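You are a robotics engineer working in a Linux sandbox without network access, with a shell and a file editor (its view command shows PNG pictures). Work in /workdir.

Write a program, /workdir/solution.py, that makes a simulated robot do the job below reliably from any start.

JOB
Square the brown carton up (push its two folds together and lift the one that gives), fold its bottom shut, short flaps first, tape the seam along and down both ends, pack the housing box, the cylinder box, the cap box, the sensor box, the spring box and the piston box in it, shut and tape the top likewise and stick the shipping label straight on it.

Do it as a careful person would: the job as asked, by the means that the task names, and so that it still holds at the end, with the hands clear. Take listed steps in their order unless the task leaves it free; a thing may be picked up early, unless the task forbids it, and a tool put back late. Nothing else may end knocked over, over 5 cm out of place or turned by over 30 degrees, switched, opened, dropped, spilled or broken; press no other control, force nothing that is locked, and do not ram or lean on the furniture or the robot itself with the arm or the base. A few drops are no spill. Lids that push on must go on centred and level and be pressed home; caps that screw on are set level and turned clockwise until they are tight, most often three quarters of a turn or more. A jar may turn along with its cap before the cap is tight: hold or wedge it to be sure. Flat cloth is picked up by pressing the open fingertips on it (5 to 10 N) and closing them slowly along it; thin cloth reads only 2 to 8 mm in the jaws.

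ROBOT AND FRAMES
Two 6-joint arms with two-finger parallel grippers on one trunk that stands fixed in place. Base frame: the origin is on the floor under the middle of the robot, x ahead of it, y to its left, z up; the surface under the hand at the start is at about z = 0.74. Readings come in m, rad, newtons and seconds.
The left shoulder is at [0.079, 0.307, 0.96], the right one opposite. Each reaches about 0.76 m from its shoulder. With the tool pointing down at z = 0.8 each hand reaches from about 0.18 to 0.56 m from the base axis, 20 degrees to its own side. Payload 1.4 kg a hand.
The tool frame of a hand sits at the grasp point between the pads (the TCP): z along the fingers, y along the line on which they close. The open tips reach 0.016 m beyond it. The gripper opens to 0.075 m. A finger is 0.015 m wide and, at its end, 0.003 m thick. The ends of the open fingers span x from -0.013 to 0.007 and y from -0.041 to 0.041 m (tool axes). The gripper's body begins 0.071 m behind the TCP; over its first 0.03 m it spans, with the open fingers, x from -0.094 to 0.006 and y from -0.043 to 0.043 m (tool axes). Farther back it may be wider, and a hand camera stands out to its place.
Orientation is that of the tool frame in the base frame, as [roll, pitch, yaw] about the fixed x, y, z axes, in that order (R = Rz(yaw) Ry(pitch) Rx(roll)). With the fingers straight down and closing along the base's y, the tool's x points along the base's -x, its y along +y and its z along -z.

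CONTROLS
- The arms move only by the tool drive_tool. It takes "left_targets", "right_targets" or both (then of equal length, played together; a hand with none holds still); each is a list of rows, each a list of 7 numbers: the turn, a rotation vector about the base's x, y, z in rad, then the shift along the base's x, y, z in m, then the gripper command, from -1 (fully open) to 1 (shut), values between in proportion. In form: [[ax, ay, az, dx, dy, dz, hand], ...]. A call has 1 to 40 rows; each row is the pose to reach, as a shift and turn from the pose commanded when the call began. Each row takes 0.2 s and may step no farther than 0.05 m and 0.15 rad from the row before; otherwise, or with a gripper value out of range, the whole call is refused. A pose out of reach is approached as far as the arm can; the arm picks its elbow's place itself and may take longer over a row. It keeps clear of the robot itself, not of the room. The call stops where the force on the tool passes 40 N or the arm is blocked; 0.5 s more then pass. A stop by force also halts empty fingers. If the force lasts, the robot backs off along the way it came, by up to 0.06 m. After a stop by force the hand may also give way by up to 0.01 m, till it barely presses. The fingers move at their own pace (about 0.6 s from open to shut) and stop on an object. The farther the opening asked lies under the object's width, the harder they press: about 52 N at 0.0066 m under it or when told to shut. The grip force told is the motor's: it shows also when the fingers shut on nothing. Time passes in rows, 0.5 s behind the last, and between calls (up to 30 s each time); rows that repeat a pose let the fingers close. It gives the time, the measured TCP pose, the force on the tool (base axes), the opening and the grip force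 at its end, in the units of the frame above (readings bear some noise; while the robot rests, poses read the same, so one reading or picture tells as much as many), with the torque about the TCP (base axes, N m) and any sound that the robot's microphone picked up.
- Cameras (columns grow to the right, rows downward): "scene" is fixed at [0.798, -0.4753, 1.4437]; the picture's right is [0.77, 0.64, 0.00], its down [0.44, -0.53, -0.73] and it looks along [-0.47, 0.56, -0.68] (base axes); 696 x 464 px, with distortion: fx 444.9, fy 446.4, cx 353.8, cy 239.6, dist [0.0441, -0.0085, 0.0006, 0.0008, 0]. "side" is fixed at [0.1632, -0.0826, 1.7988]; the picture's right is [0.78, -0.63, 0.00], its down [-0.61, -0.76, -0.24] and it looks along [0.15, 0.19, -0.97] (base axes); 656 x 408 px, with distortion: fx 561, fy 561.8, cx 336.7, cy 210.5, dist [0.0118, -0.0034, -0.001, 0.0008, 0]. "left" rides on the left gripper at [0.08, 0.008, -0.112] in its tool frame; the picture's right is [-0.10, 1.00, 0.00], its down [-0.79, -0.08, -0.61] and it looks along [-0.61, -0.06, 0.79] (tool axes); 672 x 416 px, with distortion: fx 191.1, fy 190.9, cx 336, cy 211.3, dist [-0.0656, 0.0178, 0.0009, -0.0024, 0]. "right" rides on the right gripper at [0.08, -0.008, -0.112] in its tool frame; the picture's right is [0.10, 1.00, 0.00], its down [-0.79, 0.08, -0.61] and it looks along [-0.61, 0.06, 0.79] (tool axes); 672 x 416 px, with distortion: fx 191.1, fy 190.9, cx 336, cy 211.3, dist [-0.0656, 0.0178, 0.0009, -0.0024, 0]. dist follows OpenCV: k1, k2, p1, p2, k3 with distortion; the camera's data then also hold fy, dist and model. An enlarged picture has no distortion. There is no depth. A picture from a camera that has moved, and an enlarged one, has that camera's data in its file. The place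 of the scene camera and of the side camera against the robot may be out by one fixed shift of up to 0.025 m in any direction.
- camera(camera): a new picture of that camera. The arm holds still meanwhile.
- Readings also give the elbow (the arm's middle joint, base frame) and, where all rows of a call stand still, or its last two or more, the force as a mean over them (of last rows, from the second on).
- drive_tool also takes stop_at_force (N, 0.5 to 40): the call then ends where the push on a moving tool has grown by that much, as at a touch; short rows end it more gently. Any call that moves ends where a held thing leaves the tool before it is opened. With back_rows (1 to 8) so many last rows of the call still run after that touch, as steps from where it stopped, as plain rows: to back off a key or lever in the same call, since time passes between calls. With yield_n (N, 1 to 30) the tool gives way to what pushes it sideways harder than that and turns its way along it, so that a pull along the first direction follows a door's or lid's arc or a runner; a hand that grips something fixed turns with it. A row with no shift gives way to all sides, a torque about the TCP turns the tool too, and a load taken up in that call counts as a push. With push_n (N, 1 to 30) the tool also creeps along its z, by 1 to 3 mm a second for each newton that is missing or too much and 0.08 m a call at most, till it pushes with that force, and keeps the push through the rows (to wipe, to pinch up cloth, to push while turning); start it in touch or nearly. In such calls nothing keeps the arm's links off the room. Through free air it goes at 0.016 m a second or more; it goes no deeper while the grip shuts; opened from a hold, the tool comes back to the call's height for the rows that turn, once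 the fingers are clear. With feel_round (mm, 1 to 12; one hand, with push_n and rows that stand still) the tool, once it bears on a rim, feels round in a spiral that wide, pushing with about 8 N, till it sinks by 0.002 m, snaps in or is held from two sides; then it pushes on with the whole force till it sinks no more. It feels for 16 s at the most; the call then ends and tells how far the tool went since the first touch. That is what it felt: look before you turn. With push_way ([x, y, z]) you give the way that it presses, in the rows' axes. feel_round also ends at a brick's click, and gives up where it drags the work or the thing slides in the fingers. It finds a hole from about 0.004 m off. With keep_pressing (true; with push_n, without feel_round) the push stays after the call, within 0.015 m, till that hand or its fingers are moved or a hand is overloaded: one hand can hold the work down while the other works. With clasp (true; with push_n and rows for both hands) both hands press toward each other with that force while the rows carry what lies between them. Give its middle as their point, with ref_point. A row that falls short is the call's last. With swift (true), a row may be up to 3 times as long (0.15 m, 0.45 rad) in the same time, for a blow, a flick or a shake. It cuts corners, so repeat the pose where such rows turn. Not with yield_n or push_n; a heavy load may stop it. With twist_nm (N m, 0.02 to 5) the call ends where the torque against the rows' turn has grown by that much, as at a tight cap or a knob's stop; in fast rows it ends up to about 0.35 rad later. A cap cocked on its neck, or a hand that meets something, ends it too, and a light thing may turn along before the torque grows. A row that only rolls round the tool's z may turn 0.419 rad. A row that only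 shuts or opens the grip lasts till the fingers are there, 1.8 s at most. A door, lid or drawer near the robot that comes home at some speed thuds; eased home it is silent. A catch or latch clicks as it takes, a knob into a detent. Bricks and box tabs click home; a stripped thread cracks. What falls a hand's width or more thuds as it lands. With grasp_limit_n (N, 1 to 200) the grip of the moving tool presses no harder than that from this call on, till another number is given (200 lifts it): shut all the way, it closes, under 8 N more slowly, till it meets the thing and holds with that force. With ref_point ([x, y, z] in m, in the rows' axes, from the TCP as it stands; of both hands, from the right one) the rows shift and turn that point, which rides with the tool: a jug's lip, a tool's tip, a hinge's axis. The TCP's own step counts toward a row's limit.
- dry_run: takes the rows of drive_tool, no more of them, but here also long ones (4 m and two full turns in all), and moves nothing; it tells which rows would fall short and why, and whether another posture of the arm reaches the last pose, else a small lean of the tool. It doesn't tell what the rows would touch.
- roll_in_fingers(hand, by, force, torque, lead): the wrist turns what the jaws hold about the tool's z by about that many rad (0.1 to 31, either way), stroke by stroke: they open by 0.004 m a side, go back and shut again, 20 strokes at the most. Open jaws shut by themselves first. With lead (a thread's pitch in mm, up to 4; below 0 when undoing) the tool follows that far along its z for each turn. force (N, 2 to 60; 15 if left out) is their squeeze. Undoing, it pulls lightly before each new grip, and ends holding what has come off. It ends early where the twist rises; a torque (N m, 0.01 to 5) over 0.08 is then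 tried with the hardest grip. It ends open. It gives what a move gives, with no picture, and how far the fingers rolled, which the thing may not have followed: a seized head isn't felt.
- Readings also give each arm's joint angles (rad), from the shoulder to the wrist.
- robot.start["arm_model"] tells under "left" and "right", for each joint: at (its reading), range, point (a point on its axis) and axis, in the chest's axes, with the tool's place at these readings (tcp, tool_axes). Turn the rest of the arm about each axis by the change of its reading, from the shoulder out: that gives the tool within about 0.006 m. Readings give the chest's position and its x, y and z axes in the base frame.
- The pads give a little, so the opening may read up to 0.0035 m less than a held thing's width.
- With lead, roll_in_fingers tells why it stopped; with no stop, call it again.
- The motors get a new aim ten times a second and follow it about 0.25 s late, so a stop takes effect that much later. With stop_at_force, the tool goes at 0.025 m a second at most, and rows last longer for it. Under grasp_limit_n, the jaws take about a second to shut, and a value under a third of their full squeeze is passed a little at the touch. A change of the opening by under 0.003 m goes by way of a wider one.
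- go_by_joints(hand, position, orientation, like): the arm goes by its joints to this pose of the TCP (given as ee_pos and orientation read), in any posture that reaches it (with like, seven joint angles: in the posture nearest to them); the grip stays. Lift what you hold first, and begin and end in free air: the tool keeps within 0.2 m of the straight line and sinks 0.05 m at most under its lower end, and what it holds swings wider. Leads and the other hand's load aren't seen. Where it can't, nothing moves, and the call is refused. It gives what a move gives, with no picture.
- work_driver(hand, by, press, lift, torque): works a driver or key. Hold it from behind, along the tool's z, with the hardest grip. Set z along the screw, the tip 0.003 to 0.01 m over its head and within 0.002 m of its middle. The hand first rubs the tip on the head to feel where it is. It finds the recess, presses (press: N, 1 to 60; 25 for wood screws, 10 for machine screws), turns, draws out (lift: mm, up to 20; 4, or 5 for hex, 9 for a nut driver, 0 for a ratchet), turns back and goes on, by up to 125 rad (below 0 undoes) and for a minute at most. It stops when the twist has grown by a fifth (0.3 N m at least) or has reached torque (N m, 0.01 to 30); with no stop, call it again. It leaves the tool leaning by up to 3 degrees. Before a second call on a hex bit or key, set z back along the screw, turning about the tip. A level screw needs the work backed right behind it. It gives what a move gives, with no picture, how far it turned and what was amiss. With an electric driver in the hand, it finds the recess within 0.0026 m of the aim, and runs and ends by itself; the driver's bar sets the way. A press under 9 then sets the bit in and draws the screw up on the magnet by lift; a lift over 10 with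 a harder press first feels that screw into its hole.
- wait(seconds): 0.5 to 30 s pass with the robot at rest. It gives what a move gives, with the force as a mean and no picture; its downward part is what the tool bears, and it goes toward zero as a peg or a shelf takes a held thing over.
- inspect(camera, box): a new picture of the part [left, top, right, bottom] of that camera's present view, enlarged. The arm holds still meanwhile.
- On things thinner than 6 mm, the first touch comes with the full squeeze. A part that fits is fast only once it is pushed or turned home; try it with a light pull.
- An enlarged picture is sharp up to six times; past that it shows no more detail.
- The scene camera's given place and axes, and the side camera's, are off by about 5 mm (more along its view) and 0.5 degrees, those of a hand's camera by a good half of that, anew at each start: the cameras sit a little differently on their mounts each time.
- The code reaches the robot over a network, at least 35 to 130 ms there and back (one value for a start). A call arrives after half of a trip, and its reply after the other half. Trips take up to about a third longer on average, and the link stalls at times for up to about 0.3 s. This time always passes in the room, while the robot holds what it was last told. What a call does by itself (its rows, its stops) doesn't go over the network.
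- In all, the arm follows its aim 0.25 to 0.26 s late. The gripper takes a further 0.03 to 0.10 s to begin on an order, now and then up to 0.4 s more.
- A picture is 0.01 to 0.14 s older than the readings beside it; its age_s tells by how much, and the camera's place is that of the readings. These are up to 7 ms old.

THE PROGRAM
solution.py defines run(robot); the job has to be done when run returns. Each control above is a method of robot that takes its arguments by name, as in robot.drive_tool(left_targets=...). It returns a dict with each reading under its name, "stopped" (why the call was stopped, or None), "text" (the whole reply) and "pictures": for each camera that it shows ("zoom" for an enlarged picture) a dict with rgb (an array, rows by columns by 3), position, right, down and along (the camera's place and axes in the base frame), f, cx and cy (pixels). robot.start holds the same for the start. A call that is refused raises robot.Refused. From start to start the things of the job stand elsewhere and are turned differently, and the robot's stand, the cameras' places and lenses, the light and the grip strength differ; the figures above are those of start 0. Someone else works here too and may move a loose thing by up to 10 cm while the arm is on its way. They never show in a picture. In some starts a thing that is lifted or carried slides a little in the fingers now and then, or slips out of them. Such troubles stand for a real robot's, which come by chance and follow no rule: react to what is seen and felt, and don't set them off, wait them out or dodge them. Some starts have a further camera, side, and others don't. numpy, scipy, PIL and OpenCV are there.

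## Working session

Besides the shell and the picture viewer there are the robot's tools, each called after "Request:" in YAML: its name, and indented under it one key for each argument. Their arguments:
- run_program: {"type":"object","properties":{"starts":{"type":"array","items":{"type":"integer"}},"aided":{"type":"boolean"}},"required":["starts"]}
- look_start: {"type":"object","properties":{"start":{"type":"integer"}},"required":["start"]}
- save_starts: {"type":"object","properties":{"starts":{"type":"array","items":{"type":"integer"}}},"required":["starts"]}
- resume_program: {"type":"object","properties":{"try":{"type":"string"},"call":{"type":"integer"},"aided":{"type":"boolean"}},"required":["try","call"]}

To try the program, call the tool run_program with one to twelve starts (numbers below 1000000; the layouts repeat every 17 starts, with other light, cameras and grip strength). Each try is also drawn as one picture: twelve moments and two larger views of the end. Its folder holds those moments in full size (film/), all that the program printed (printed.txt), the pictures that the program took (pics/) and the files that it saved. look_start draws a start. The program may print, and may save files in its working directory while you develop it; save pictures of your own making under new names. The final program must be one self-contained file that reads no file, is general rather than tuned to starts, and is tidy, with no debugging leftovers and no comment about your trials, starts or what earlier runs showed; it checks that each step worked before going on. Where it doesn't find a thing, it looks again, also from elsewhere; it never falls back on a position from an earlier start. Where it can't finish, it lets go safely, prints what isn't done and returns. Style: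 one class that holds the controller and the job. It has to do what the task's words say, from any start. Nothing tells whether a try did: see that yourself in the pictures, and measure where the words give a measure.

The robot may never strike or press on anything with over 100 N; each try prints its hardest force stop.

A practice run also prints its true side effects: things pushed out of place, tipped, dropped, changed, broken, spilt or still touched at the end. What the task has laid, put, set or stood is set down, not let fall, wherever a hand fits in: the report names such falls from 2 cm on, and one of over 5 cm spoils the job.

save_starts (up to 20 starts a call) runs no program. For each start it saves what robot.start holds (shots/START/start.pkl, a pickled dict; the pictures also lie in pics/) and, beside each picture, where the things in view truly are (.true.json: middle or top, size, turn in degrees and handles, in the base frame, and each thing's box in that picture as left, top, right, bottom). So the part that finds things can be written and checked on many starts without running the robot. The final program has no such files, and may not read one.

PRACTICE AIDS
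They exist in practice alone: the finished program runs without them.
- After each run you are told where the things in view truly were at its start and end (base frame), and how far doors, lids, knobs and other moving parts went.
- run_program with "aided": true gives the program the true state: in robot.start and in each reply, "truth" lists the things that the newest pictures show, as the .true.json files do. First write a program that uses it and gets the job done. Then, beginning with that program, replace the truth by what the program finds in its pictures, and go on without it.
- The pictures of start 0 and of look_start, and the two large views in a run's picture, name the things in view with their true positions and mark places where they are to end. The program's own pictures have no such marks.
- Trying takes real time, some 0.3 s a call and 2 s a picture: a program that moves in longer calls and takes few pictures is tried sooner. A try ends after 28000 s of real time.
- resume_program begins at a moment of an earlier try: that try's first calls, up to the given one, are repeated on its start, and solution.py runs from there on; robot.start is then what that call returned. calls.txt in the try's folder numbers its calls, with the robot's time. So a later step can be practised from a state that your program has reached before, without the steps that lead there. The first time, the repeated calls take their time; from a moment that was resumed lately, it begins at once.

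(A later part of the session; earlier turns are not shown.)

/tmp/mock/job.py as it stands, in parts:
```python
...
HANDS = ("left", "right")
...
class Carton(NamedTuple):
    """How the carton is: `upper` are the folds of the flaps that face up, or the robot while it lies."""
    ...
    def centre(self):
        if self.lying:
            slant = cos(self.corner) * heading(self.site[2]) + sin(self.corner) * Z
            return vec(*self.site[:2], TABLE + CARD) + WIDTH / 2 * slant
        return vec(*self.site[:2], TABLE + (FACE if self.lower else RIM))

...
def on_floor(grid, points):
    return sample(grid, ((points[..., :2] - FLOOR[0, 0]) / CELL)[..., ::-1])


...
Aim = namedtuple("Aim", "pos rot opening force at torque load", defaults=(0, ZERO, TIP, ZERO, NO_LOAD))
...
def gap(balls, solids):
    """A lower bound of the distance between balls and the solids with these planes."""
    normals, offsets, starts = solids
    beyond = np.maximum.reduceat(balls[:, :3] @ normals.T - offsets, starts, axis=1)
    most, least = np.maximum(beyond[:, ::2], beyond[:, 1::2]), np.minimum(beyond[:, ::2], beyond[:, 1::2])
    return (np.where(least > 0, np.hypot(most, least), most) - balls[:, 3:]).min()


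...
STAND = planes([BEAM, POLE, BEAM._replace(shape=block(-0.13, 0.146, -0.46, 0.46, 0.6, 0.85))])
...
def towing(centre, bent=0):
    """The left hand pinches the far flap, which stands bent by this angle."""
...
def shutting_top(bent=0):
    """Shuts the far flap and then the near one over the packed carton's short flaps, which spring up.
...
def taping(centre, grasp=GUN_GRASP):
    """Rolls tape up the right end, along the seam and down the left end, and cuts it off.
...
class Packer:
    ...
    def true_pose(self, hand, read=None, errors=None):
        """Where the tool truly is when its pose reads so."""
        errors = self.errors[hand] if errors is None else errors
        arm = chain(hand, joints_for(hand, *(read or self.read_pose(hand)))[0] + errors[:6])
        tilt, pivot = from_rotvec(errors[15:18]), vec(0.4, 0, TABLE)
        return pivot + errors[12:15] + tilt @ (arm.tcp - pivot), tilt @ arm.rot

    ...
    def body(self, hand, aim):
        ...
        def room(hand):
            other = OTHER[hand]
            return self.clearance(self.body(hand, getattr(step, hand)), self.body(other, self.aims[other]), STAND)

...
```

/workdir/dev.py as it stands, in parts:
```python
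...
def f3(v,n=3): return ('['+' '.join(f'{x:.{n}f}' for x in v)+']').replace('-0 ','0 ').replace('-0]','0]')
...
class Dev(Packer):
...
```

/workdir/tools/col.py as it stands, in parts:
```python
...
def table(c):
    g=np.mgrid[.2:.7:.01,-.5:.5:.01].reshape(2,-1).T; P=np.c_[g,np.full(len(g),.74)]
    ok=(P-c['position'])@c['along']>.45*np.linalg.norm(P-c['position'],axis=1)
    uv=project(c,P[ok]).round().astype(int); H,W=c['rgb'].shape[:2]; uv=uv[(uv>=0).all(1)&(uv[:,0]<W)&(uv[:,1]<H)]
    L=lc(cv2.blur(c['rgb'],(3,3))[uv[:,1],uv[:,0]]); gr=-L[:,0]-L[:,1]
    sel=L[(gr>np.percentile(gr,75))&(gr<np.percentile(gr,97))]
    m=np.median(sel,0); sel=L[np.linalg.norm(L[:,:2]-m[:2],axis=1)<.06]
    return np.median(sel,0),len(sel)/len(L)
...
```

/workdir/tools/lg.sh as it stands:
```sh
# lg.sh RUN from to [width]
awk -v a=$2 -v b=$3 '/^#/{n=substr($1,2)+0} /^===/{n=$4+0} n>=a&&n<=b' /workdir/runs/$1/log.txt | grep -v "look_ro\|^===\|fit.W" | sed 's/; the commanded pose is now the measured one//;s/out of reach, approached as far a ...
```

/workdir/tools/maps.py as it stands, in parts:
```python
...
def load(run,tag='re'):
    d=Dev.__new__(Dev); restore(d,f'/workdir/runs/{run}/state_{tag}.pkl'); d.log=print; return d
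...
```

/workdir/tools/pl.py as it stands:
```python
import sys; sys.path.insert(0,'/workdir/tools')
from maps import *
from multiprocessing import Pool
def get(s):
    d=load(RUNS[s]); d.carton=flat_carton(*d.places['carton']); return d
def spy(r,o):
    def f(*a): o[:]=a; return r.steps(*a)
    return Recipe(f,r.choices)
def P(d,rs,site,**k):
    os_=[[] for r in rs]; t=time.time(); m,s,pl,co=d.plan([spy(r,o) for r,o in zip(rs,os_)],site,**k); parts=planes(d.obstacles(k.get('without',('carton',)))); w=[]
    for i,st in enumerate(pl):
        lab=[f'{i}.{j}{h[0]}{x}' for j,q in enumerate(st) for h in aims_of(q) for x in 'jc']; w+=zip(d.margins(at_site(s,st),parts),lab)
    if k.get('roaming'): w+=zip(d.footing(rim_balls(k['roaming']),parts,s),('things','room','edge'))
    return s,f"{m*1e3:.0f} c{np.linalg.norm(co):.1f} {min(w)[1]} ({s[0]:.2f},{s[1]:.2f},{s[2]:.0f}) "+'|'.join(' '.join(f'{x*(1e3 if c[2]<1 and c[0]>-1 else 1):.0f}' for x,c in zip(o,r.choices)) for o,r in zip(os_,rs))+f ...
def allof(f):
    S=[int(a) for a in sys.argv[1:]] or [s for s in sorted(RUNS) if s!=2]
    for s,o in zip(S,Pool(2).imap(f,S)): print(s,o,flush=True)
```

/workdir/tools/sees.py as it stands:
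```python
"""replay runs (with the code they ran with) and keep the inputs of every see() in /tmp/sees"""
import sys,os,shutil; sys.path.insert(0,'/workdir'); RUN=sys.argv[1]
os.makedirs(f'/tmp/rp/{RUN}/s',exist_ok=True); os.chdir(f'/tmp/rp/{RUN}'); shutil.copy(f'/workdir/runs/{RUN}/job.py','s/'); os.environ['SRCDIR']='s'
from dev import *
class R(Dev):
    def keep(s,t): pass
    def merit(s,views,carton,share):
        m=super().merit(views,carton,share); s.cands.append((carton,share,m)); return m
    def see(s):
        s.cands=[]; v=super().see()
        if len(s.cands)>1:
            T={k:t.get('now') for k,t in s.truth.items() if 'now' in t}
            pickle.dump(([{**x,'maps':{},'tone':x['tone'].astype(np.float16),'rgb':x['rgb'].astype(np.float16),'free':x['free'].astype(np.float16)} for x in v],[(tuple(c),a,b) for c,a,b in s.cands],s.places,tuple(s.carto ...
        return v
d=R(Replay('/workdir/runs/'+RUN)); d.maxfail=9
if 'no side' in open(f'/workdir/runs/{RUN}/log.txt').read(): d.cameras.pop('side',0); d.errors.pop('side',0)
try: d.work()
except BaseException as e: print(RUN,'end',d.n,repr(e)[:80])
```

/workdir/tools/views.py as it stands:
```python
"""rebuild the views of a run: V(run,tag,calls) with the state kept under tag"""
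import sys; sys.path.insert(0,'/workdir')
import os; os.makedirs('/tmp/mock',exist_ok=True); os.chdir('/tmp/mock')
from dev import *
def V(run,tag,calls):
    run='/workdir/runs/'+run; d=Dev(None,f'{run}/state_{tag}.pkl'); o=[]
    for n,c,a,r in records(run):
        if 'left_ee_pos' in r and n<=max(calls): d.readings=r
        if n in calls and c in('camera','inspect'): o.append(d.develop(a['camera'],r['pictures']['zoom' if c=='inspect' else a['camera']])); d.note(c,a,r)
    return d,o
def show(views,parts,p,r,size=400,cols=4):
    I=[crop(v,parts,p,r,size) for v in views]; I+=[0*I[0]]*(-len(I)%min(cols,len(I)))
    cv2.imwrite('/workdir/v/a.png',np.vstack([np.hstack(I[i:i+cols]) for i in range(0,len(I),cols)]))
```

View /workdir/v/a.png

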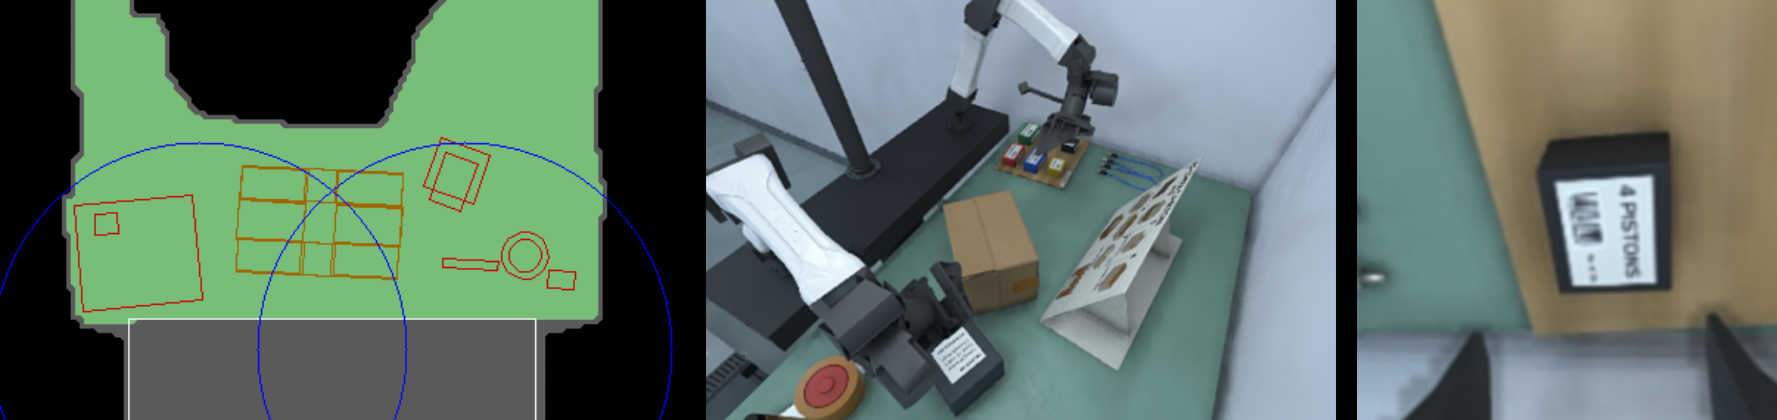

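```bash
cd /workdir; for s in 97 98 101 88 95; do sed -n '/=== tuck_top/,$p' runs/092_start$s/log.txt | grep "plan\|fit[234] 0.[6-9]" | head -6 | cut -c1-62 | tr '\n' '|'; echo; done; sh tools/lg.sh 092_start109 60 112 | grep "plan\|FAIL"; sed -n '/def map_table/,$p' src/g_survey.py; cd /tmp/w;  cat > /tmp/t4.py <<'E'
import sys; sys.path.insert(0,'/workdir/tools')
from pl import *
def f(k):
    d=get(6); d.log=lambda *a:0; d.places={}; d.room[:]=1; d.table[:]=1
    c=d.carton=Carton(vec(.39,0,-75),90,(65,0,65,0),90,lying=False); z=c.centre()[2]
    site=vec(*[(.455,-.033,-41),(.455,-.08,-49),(.465,-.1,-41),(.44,0,-30),(.42,-.05,-35),(.45,-.15,-50),(.48,-.05,-30),(.4,-.1,-50)][k])
    return f3(site)+''.join(' | '+re.sub(r'\(.*\)|c\d\S*| \d+s','',P(d,[r],site)[1]) for r in (shutting_top(),taping(z),Recipe(labelling,[]),towing(z)))
allof(f)
E
python /tmp/t4.py 0 1 2 3 4 5 6 7
```

```text
   plan shuttin taping. labelli towing. m-22 [455 -29 -39] 32s|   fit3 0.83 [389 28 -79] c92 [63 -1 68 0]|   fit4 0.79 [450 -28 -40] c92 [63 2 63 -2] err[1 1 0 1]|   plan shuttin m-24  2s|   fit4 0.74 [450 -28 -40] c92 [63 2 63 -2] err[1 2 0 1]|   plan shuttin taping. labelli towing. m-21 [457 -31 -40] 38s|
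   plan shuttin taping. labelli towing. m-19 [463 -36 -40] 29s|   fit3 0.84 [365 -7 -77] c92 [65 -3 70 2]|   fit4 0.73 [460 -33 -42] c92 [64 2 64 -1] err[1 -1 0 -1]|   plan shuttin m-22  3s|   fit4 0.72 [460 -33 -42] c92 [65 3 65 -1] err[1 -1 0 -1]|   plan shuttin taping. labelli towing. m-18 [463 -39 -41] 39s|
   plan shuttin taping. labelli towing. m-14 [447 -87 -45] 49s|   fit3 0.81 [388 20 -76] c91 [66 0 68 1] err[0 0 0 1]|   fit4 0.72 [437 -78 -50] c91 [67 1 67 0] err[2 1 0 0]|   plan shuttin m-24  2s|   fit4 0.71 [436 -78 -50] c91 [66 1 67 1] err[1 1 0 0]|   plan shuttin taping. labelli towing. m-15 [447 -87 -46] 66s|
   plan shuttin taping. labelli towing. m-5 [456 -103 -47] 29s|   fit3 0.82 [366 11 -78] c92 [65 -1 67 0] err[1 -2 0 0]|   fit4 0.77 [454 -102 -49] c92 [64 3 65 -2] err[2 1 0 0]|   plan shuttin m-7  3s|   fit4 0.78 [452 -102 -49] c92 [66 1 65 -1] err[0 1 0 0]|   fit3 0.70 [464 -99 -41] c93 [89 83 86 80] err[1 -2 0 0]|
   plan shuttin taping. labelli towing. m-9 [449 -92 -46] 31s|   fit2 0.73 [395 50 -82] c92 [66 1 66 1] err[1 -2 0 0]|   fit3 0.64 [443 -93 -48] c93 [65 1 65 -1]|   plan shuttin m-10  4s|   fit3 0.81 [442 -91 -48] c93 [67 0 65 1] err[0 1 0 0]|   fit2 0.62 [446 -91 -44] c94 [89 90 90 81] err[2 -2 0 -1]|
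   plan tucking pinchin danglin m11 [409 -99 -83] 7s
   plan tucking pinchin m11 [449 -102 -97] 5s
   plan shuttin taping. rolling rolling towing. m8 [406 -130 -50] 137s
   plan carryin m-41  1s
FAIL seal-bottom RuntimeError('there is no room to work') seal:1978 tow:1905 perform:1834 begin:1822
    def map_table(self, views):
        """Maps how far each spot is from the rim of the table, and from walls and tall things."""
        def square(size):
            return np.ones((size, size), np.uint8)

        bare = cv2.medianBlur((mosaic(views, "table", 0) > 0.5).astype(np.uint8), 5)
        top = cv2.morphologyEx(bare | footprint(self.obstacles()[1:], 0.01), cv2.MORPH_CLOSE, square(13))
        top = cv2.morphologyEx(top, cv2.MORPH_OPEN, square(5))
        ray = FLOOR / (np.linalg.norm(FLOOR, axis=2, keepdims=True) + 1e-9)
        nearer = sum(on_floor(top, FLOOR * share) for share in np.linspace(0, 1, 40)) > 0
        farther = sum(on_floor(top, FLOOR + ray * step) for step in np.linspace(0, 0.8, 40)) > 0
        room = top | farther & ~nearer | (FLOOR[..., 0] < 0.3) & (np.abs(FLOOR[..., 1]) < 0.47)
        room = cv2.dilate(cv2.morphologyEx(room, cv2.MORPH_CLOSE, square(5)), square(3))
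        self.table, self.room = depth_within(top), depth_within(room)
0 [0.455 -0.033 -41.000] | -19  0.9lj  66 27 10 8 -26 32 -96 | 2  0.20rc  -76 29 6 -46 22 42 -56 184 | -14  0.8rj   | 12  0.0lj  -21 19
1 [0.455 -0.080 -49.000] | -13  0.9lj  66 25 10 6 -29 33 -93 | -10  0.21rc  -80 27 6 -50 22 23 -56 240 | -20  0.8rj   | 12  0.0lj  -11 29
2 [0.465 -0.100 -41.000] | -16  0.0rj  66 22 10 11 -29 31 -99 | 10  0.1lj  -84 27 4 -38 11 22 -49 199 | 23  0.8rj   | 12  0.0lj  -14 30
3 [0.440 0.000 -30.000] | -32  0.0rj  66 28 10 7 -25 32 -95 | 6  0.24rc  -71 31 4 -7 6 20 -47 183 | 15  0.8rj   | 12  0.0lj  -20 11
4 [0.420 -0.050 -35.000] | -41  0.9lc  66 26 10 5 -29 33 -93 | -10  0.24rc  -74 30 6 -18 7 17 -42 170 | 15  0.8rj   | 12  0.0lj  -18 13
5 [0.450 -0.150 -50.000] | 1  0.9lc  66 21 10 13 -28 33 -100 | 7  0.23lj  -85 26 6 -44 21 31 -56 196 | 12  0.8rj   | 12  0.0lj  -25 34
6 [0.480 -0.050 -30.000] | -56  0.0rj  67 23 10 13 -26 32 -96 | 11  0.1lj  -83 28 1 -14 8 16 -46 184 | 47  0.8rj   | 12  0.0lj  -9 25
7 [0.400 -0.100 -50.000] | -39  0.9lc  66 27 4 3 -29 31 -94 | -17  0.24rc  -78 29 6 -37 22 42 -56 182 | -14  0.8rj   | 12  0.0lj  -20 21
```

```bash
cd /workdir; sh tools/lg.sh 092_start98 44 116 190 | grep -v "see\|let_go\|approac" ; echo; sh tools/lg.sh 092_start101 122 135 150;  echo; sh tools/lg.sh 092_start106 126 137 150; sh tools/lg.sh 092_start106 168 181 190;  sh tools/lg.sh 092_start106 236 241 150
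```

```text
#50 perform LF[-5 3 0] R carton[422 22 742 -103 0]
#51 perform L R 
   fit4 0.91 [418 23 -103] c2 [-1 -1 -2 4] err[2 0 0 0]
   fit4 0.88 [418 24 -103] c2 [-1 -1 -2 3] err[2 0 0 0]
   plan squarin hoistin m-17  2s
   plan squarin hoistin m6 [401 -6 -108] 14s
   fit4 0.93 [417 23 -103] c2 [-1 -1 -3 3] err[1 -1 -1 0]
#64 perform L R carton[415 -2 742 -107 0]
   fit4 0.88 [411 1 -107] c2 [-1 -1 -2 4] err[2 0 0 0]
   plan squarin m-5  1s
   fit4 0.88 [410 -1 -107] c2 [0 -2 -1 3] err[1 -1 -1 0]
#84 square_ Le[-6 6 -1] Re[-2 1 36]  !! right hand (row 1: the arm would meet the robot's body; short by 0.032 m and 0.0 rad)
FAIL square_up RuntimeError('the right hand cannot reach where it should') square_up:1861 move:1336 drive:45 drive1:48
   fit4 0.87 [410 0 -107] c2 [0 -2 -3 4] err[1 -1 0 0]
   plan squarin hoistin m-16  1s
   plan squarin hoistin m10 [384 57 -85] 8s
   fit4 0.93 [410 0 -107] c2 [0 0 -3 4] err[1 0 -1 0]
#102 perform L R carton[388 52 742 -83 0]
   fit4 0.96 [382 54 -83] c2 [2 0 -1 2] err[0 0 0 0]
   fit4 0.87 [382 53 -83] c2 [2 0 -1 1] err[0 -1 0 0]
#115 square_ Le[-11 4 1] Re[12 5 4]  !! stopped in row 16 (right hand): the force on the tool passed its limit at 40 N (the readings are from after the stop); the commanded pose is now the m
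FAIL square_up RuntimeError('stopped in row 16 (right hand): the force on the tool passed its limit at 40 N (the readings are from after the stop)') square_up:1861 move:1336 drive:45 drive1:
   fit4 0.95 [382 54 -83] c2 [3 -1 -1 -1] err[0 0 0 0]
   fit4 0.96 [382 54 -83] c2 [2 -1 -1 -1] err[0 0 0 0]

#128 perform L op2.6 R 
#129 perform Le[-5 1 -12]F[4 -1 4] op30.3 Re[-2 -6 -2]F[-1 -1 14] carton[355 -116 861 -45 90] fbf=90 kbf=68
#130 perform Le[-8 9 -10]F[0 -1 17] Re[-1 -5 -2]F[0 -2 12] kbf=90
#131 perform Le[-7 10 -10]F[2 0 18] R lbf=98
   fit3 0.77 [399 -62 -45] c88 [80 88 92 82] err[0 -1 0 0]
   fit3 0.76 [399 -62 -45] c88 [80 89 78 69] err[0 0 0 0]
FAIL seal-bottom RuntimeError('the long flaps did not shut') seal:1985

#131 perform L op2.7 R carton[360 -108 861 -46 90]
#132 perform Le[-6 3 -13]F[2 -1 6] op30.0 Re[-2 -7 -4]F[2 -3 14] carton[355 -115 861 -45 90] fbf=90 kbf=64
#133 perform Le[-1 10 -7]F[-1 1 17] Re[-2 -7 -4]F[3 -1 14] lbf=100 kbf=90
#134 perform Le[-1 10 -7]F[0 0 19] R 
   fit2 0.62 [417 -57 -44] c83 [90 93 86 92] err[6 5 0 1]
   fit2 0.64 [417 -57 -44] c82 [90 93 88 28] err[5 6 0 1]
FAIL seal-bottom RuntimeError('the long flaps did not shut') seal:1985
#168 tape R op21.6 
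#169 tape Re[-8 6 -1]F[-4 -4 -9] op21.6 Le[-9 6 -6]F[-2 3 17] gun[528 -163 1031 -41 90] !! heard: rip
#170 tape Re[-8 6 -1]F[3 -6 -6] op21.6 
#171 tape Re[2 -6 0] op21.6 Le[-9 8 -6]F[0 0 16] gun[482 -112 1068 -41 91] !! heard: rip, rip, rip
#172 tape Re[2 -8 -2]F[0 -1 6] op21.6 Le[-9 8 -6]F[-1 1 18] gun[455 -85 1070 -44 91] !! heard: rip, rip
#173 tape Re[3 -11 -2]F[0 -2 5] op21.6 gun[454 -81 1070 -44 90]
#174 tape Re[3 -12 -2] op21.6 gun[453 -77 1070 -45 90]
#175 tape Re[3 -11 -2] op21.6 
#180 tape Re[7 -14 -1]F[1 0 6] op21.6 Le[-54 -28 2]F[-1 2 8]  !! left hand (row 1: the arm would meet the other arm; short by 0.04 m and 0.122 rad)
FAIL seal-bottom RuntimeError('the left hand cannot reach where it should') seal:1989 tape:2007 move:1336 drive:45
#181 let_go L RF[-4 -4 -11] op21.6 gun[451 -73 1085 -46 90]
#240 take R op21.8 gun[378 -486 774 -73 7]
#241 take Re[10 -7 14] gun[374 -478 770 -88 0]
FAIL seal-bottom RuntimeError('the right hand does not hold what it should') seal:1987 take:1946 move:1340 check:1350
STOPPED
```

```bash
cd /workdir/runs; for r in 090_* 092_*; do echo $r $(grep "take .*gun\[" $r/log.txt | sed 's/ take.*gun\[[0-9]* -*[0-9]* /:/;s/\].*//' | tr ' ' ','); done; grep "plan\|put_gun" 092_start106/log.txt | tail -12 | cut -c1-90; cd /tmp/w; cat >> /workdir/tools/views.py <<'E'
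def raw(run):
    f=open('/workdir/runs/'+run+'/rec.pkl','rb')
    while True:
        try: yield pickle.load(f)
        except EOFError: return
def am(a,b):
    D=np.linalg.norm(a[:,None,:3]-b[:,:3],axis=2)-a[:,3:]-b[:,3]; i=np.unravel_index(D.argmin(),D.shape); return f'{D.min()*1e3:.0f}({i[0]},{i[1]})'
E
cat > /tmp/e.py <<'E'
import sys; sys.path.insert(0,'/workdir/tools')
from views import *
for n,c,a,r in raw('092_start98'):
    if n in (115,) or (125<n<135 and c=='drive_tool' and abs(r['right_force'][2])>6): print(n,r['right_joint angles'],r['right_force'],len(a['right_targets']),re.findall('hardest.*',r['text']))
for run,tag in(('092_start106','fail180'),('092_start106','fail220'),('092_start98','fail84'),('092_start85','fail469')):
    d=Dev(None,f'/workdir/runs/{run}/state_{tag}.pkl'); B={}
    for h in HANDS: B[h]=d.body(h,Aim(*d.true_pose(h,d.sent[h]),d.aims[h].opening))
    A={h:d.body(h,Aim(*d.true_pose(h),d.aims[h].opening)) for h in HANDS}
    for L,R in((B['left'],B['right']),(B['left'],A['right'])): print(tag,'tt',am(L.told,R.told),'tl',am(L.told,R.links),'lt',am(L.links,R.told),'ll',am(L.links,R.links),'mt',am(L.hand[-2:],R.told),'stand',f'{gap(R.told,STAND)*1e3:.0f} {gap(R.links[-3:],STAND)*1e3:.0f}',f3(R.told[np.argmin([gap(b[None],STAND) for b in R.told])]))
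d=Dev(None,f'/workdir/runs/092_start101/state_fail325.pkl'); b=d.body('left',d.aims['left']); print(b.hand[-2:],on_floor(d.room,b.hand[-2:]),on_floor(d.table,b.hand[-2:]),on_floor(d.room,b.links[-3:]))
E
python /tmp/e.py; (cd /workdir; for r in 092_start106 092_start101; do timeout 900 python tools/sees.py $r; done > /tmp/s1.txt 2>&1 &)
```

```text
090_start101 #185:772,-100,4 #186:843,-100,4
090_start85 #160:775,-88,8 #161:841,-88,8
090_start88
090_start94 #141:772,-82,3 #142:843,-81,5
090_start95
090_start97 #143:772,-93,4 #144:838,-93,5 #205:773,-93,6 #206:835,-92,7 #227:774,-88,7 #228:843,-89,7
090_start98 #151:771,-96,3 #152:839,-96,4 #195:771,-94,2 #196:837,-94,2 #229:771,-94,3 #230:838,-94,3
090_start99 #204:772,-97,4 #205:839,-97,4 #442:838,-91,3
092_start101 #162:771,-99,3 #163:840,-99,3
092_start106 #161:771,-89,2 #162:838,-89,2 #200:774,-81,7 #201:843,-80,7 #240:774,-73,7 #241:770,-88,0
092_start109
092_start85 #159:774,-89,8 #160:769,-89,0 #190:774,-89,7 #191:841,-89,7
092_start88 #139:771,-97,3 #140:837,-96,3 #380:771,-89,3 #381:841,-89,3
092_start95 #133:770,-76,1 #134:838,-75,2 #353:771,-69,2 #354:842,-69,2
092_start97 #141:770,-93,2 #142:837,-92,2
092_start98 #222:770,-90,2 #223:839,-90,2
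   plan shuttin taping. rolling rolling towing. m7 [428 -60 -44] 119s
   plan taping. m2  3s
   plan taping. m-0  4s
#187 put_gun RF[5 1 -6] op21.6 
#188 put_gun Re[-4 3 1]F[-1 1 7] op21.6 gun[368 -481 770 -87 1]
#189 put_gun RF[4 1 -4] gun[372 -482 769 -80 0]
   plan taping. m2  3s
   plan taping. m-1  3s
#227 put_gun Re[-3 0 -4]F[0 0 -5] op21.7 
#228 put_gun Re[-3 0 2]F[-1 3 8] op21.7 gun[371 -481 774 -79 7]
#229 put_gun R gun[375 -481 769 -73 0]
   plan taking_ m-4  0s
115 [-0.091, 0.642, 0.0, 2.105, 0.117, 0.892, -0.003] [-0.3, -0.4, 0.3] 16 ['hardest at 40 N']
133 [-0.094, 0.614, 0.0, 2.159, 0.063, 0.937, -0.023] [-1.9, -2.2, 10.0] 16 ['hardest at 40 N']
fail180 tt 70(35,0) tl 147(38,19) lt 67(17,16) ll 122(17,19) mt 6(1,5) stand 226 249 [0.300 -0.153 1.076 0.019]
fail180 tt 99(38,6) tl 168(38,19) lt 85(17,14) ll 137(17,19) mt 32(1,4) stand 257 248 [0.320 -0.147 1.100 0.019]
fail220 tt 60(35,0) tl 143(38,19) lt 66(17,16) ll 122(17,19) mt 5(1,5) stand 225 248 [0.299 -0.153 1.076 0.019]
fail220 tt 95(38,6) tl 163(38,19) lt 86(17,14) ll 136(17,19) mt 27(1,4) stand 255 248 [0.318 -0.148 1.099 0.019]
fail84 tt 393(17,0) tl 486(30,19) lt 471(19,2) ll 519(6,4) mt 477(0,2) stand 25 118 [0.184 -0.276 0.872 0.019]
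fail84 tt 392(17,0) tl 489(30,19) lt 470(19,0) ll 520(6,4) mt 476(0,0) stand 22 115 [0.182 -0.278 0.870 0.019]
fail469 tt 221(29,38) tl 219(29,19) lt 235(19,38) ll 228(18,17) mt 224(1,38) stand 14 87 [0.173 -0.309 0.860 0.014]
fail469 tt 220(29,38) tl 219(29,19) lt 235(19,38) ll 228(18,17) mt 221(1,38) stand 21 95 [0.180 -0.306 0.861 0.014]
[[0.35884651 0.54818006 1.0196948  0.035     ]
 [0.38487915 0.56979913 1.02863444 0.035     ]] [0.07187282 0.04620324] [0.06156965 0.03220325] [0.0972248  0.09245155 0.08792928]
```

```bash
cd /workdir; wc -l src/*.py; cat src/d_aims.py
```

```text
   101 src/a_geom.py
   105 src/b_arm.py
   458 src/c_vision.py
   124 src/d_aims.py
   477 src/e_moves.py
   359 src/f_core.py
   117 src/g_survey.py
   342 src/h_carton.py
    69 src/i_job.py
  2152 total

# ---------------------------------------------------------------- what the hands aim for

# What a hand carries: its name, its balls, its weight and its centre of gravity, in the tool frame.
Load = namedtuple("Load", "name balls weight centre")
NO_LOAD = Load("", np.zeros((0, 4)), 0, ZERO)

# A true pose of the tool, its opening, the force that it exerts at a point of its own frame, and a torque.
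Aim = namedtuple("Aim", "pos rot opening force at torque load", defaults=(0, ZERO, TIP, ZERO, NO_LOAD))

# Aims that the hands reach together, at `pace` metres a row, and keep for `hold` rows. `grips` is the width of what
# they must then have between their fingers, and `short` how far above the aims they may stay at most.
# An `exact` step is corrected by the readings.
Step = namedtuple("Step", "left right pace hold grips short exact", defaults=(None, None, 0.03, 0, None, None, False))

# A function that gives steps in the frame of a site, and its arguments' least, best and greatest values.
Recipe = namedtuple("Recipe", "steps choices")
Plan = namedtuple("Plan", "margin site steps costs")

# An arm as balls: the hand with its load where it truly is, the hand where it is told to go, and the links;
# and the room that its joints have left, in radians.
Body = namedtuple("Body", "hand told links room")


def hull(points):
    return cv2.approxPolyDP(cv2.convexHull(np.float32(points)[:, :2].copy()), 0.002, True)[:, 0]


def rim_balls(carton):
    """Balls round the foot of the carton's outline, in the frame of its site."""
    corners = np.vstack([part.shape.starts @ part.rot.T + part.pos for part in carton._replace(site=ZERO).parts()])
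    points = np.vstack(np.linspace(hull(corners), np.roll(hull(corners), 1, 0), 12))
    return np.array([(*point, z, 0.005) for point in points
                     for z in np.arange(TABLE + 0.003, min(corners[:, 2].max(), TABLE + 0.04), 0.03)])


def shadow(balls, height):
    """An upright solid round those of the balls that reach below this height."""
    rings = [ball[:3] + ball[3] * heading(angle) for ball in balls if ball[2] - ball[3] < height
             for angle in range(0, 360, 45)]
    return Part(prism(hull(rings), 0, height), ZERO, np.eye(3), "")


def touching(point, rot, opening=0, force=ZERO, at=TIP, torque=ZERO, load=NO_LOAD):
    """The aim that brings the tool's point `at` to the given point."""
    return Aim(point - rot @ at, rot, opening, force, at, torque, load)


def shifted(aim, by, **changes):
    """The aim moved aside, exerting no force."""
    return aim._replace(**{"pos": aim.pos + by, "force": ZERO, "torque": ZERO, **changes})


def blend(start, end, share):
    pos, force, at, torque = (getattr(start, name) * (1 - share) + getattr(end, name) * share
                              for name in ("pos", "force", "at", "torque"))
    rot = from_rotvec(share * to_rotvec(end.rot @ start.rot.T)) @ start.rot
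    return Aim(pos, rot, end.opening, force, at, torque, end.load)


def loaded(hand, aim, joints):
    """The joint angles to ask for in place of these, so that the soft joints bear the aim's load and force."""
    joints = np.clip(joints, *JOINT_RANGE.T)
    if not (aim.force.any() or aim.load.weight):
        return joints
    arm, weight = chain(hand, joints), aim.load.weight * Z
    moments = (aim.torque + cross(arm.rot @ aim.at, aim.force) + cross(arm.rot @ aim.load.centre, weight)
               + cross((arm.tcp - arm.points).T, aim.force + weight).T)
    return joints + (arm.axes * moments).sum(1) / JOINT_STIFFNESS


def aims_of(step):
    return {hand: aim for hand, aim in zip(HANDS, step) if aim}


def at_site(site, steps, height=0.0):
    """Steps given in the frame of a site on the table (x, y, yaw), in the base frame."""
    origin, rot = vec(*site[:2], height), turn(Z, site[2])
    return [step._replace(**{hand: aim._replace(pos=origin + rot @ aim.pos, rot=rot @ aim.rot,
                                                force=rot @ aim.force, torque=rot @ aim.torque)
                             for hand, aim in aims_of(step).items()}) for step in steps]


def seen_from(site, other):
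    """One site in the frame of another."""
    return vec(*(turn(Z, -site[2])[:2, :2] @ np.subtract(other, site)[:2]), wrap(other[2] - site[2]))


def alike(site, other):
    return np.abs(seen_from(site, other) / (0.012, 0.012, 8)).max() < 1


def planes(parts):
    """The parts' faces in the base frame: normals, offsets, and where each part's sides and its two ends begin."""
    normals = [part.shape.normals @ part.rot.T for part in parts]
    return (np.vstack(normals), np.concatenate([part.shape.offsets + n @ part.pos for part, n in zip(parts, normals)]),
            np.cumsum([0] + [count for n in normals for count in (len(n) - 2, 2)])[:-1])


def gap(balls, solids):
    """A lower bound of the distance between balls and the solids with these planes."""
    normals, offsets, starts = solids
    beyond = np.maximum.reduceat(balls[:, :3] @ normals.T - offsets, starts, axis=1)
    most, least = np.maximum(beyond[:, ::2], beyond[:, 1::2]), np.minimum(beyond[:, ::2], beyond[:, 1::2])
    return (np.where(least > 0, np.hypot(most, least), most) - balls[:, 3:]).min()


BEAM = Part(block(-0.13, 0.13, -0.46, 0.46, 0.86, 0.9), np.zeros(3), np.eye(3), "")
POLE = Part(disc(0, 0, 0.01, 0, 2), np.zeros(3), np.eye(3), "")
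STAND = planes([BEAM, POLE, BEAM._replace(shape=block(-0.13, 0.146, -0.46, 0.46, 0.6, 0.85))])
TABLE_TOP = Part(block(-1, 2, -2, 2, 0, TABLE - 0.02), np.zeros(3), np.eye(3), "")
EASE = 0.012
PARKED = vec(-0.25, -0.1, 1.9, 1.34, 1.57, -0.25)
OVER_MIDDLE = [(0.9, 0.45, 1.3, 1.3, 1.57, 0.9), (1.0, 0.5, 1.4, 1.3, 2.2, 0.3), (0.8, 0.5, 1.3, 1.2, 1.7, -1.5),
               (-0.2, -0.4, 2.7, 0.0, 0.8, -0.7), (0.5, 0.2, 2.3, -0.2, 0.9, 1.0), (-0.1, 0.4, 2.0, 1.2, 1.1, 0.8)]
OVER_SIDE = [(-0.25, 0.0, 1.75, 1.35, 1.57, 0.1), (-0.2, -0.1, 1.9, 1.3, 1.7, 1.7), (0.1, -0.2, 2.5, 0.5, 2.3, -1.0)]

# How far the readings may be out. An arm: its joints' zeros, its camera's mount and its own mount.
ARM_DOUBT = np.repeat([0.015, 0.05, 0.0012, 0.005, 0.006, 0.007], 3)
CAMERA_DOUBT = np.repeat([0.02, 0.01], 3)
VIEW_DOUBT = np.repeat([0.0008, 0.003], 3)
PLACE_DOUBT = vec(0.03, 0.03, 10)
```

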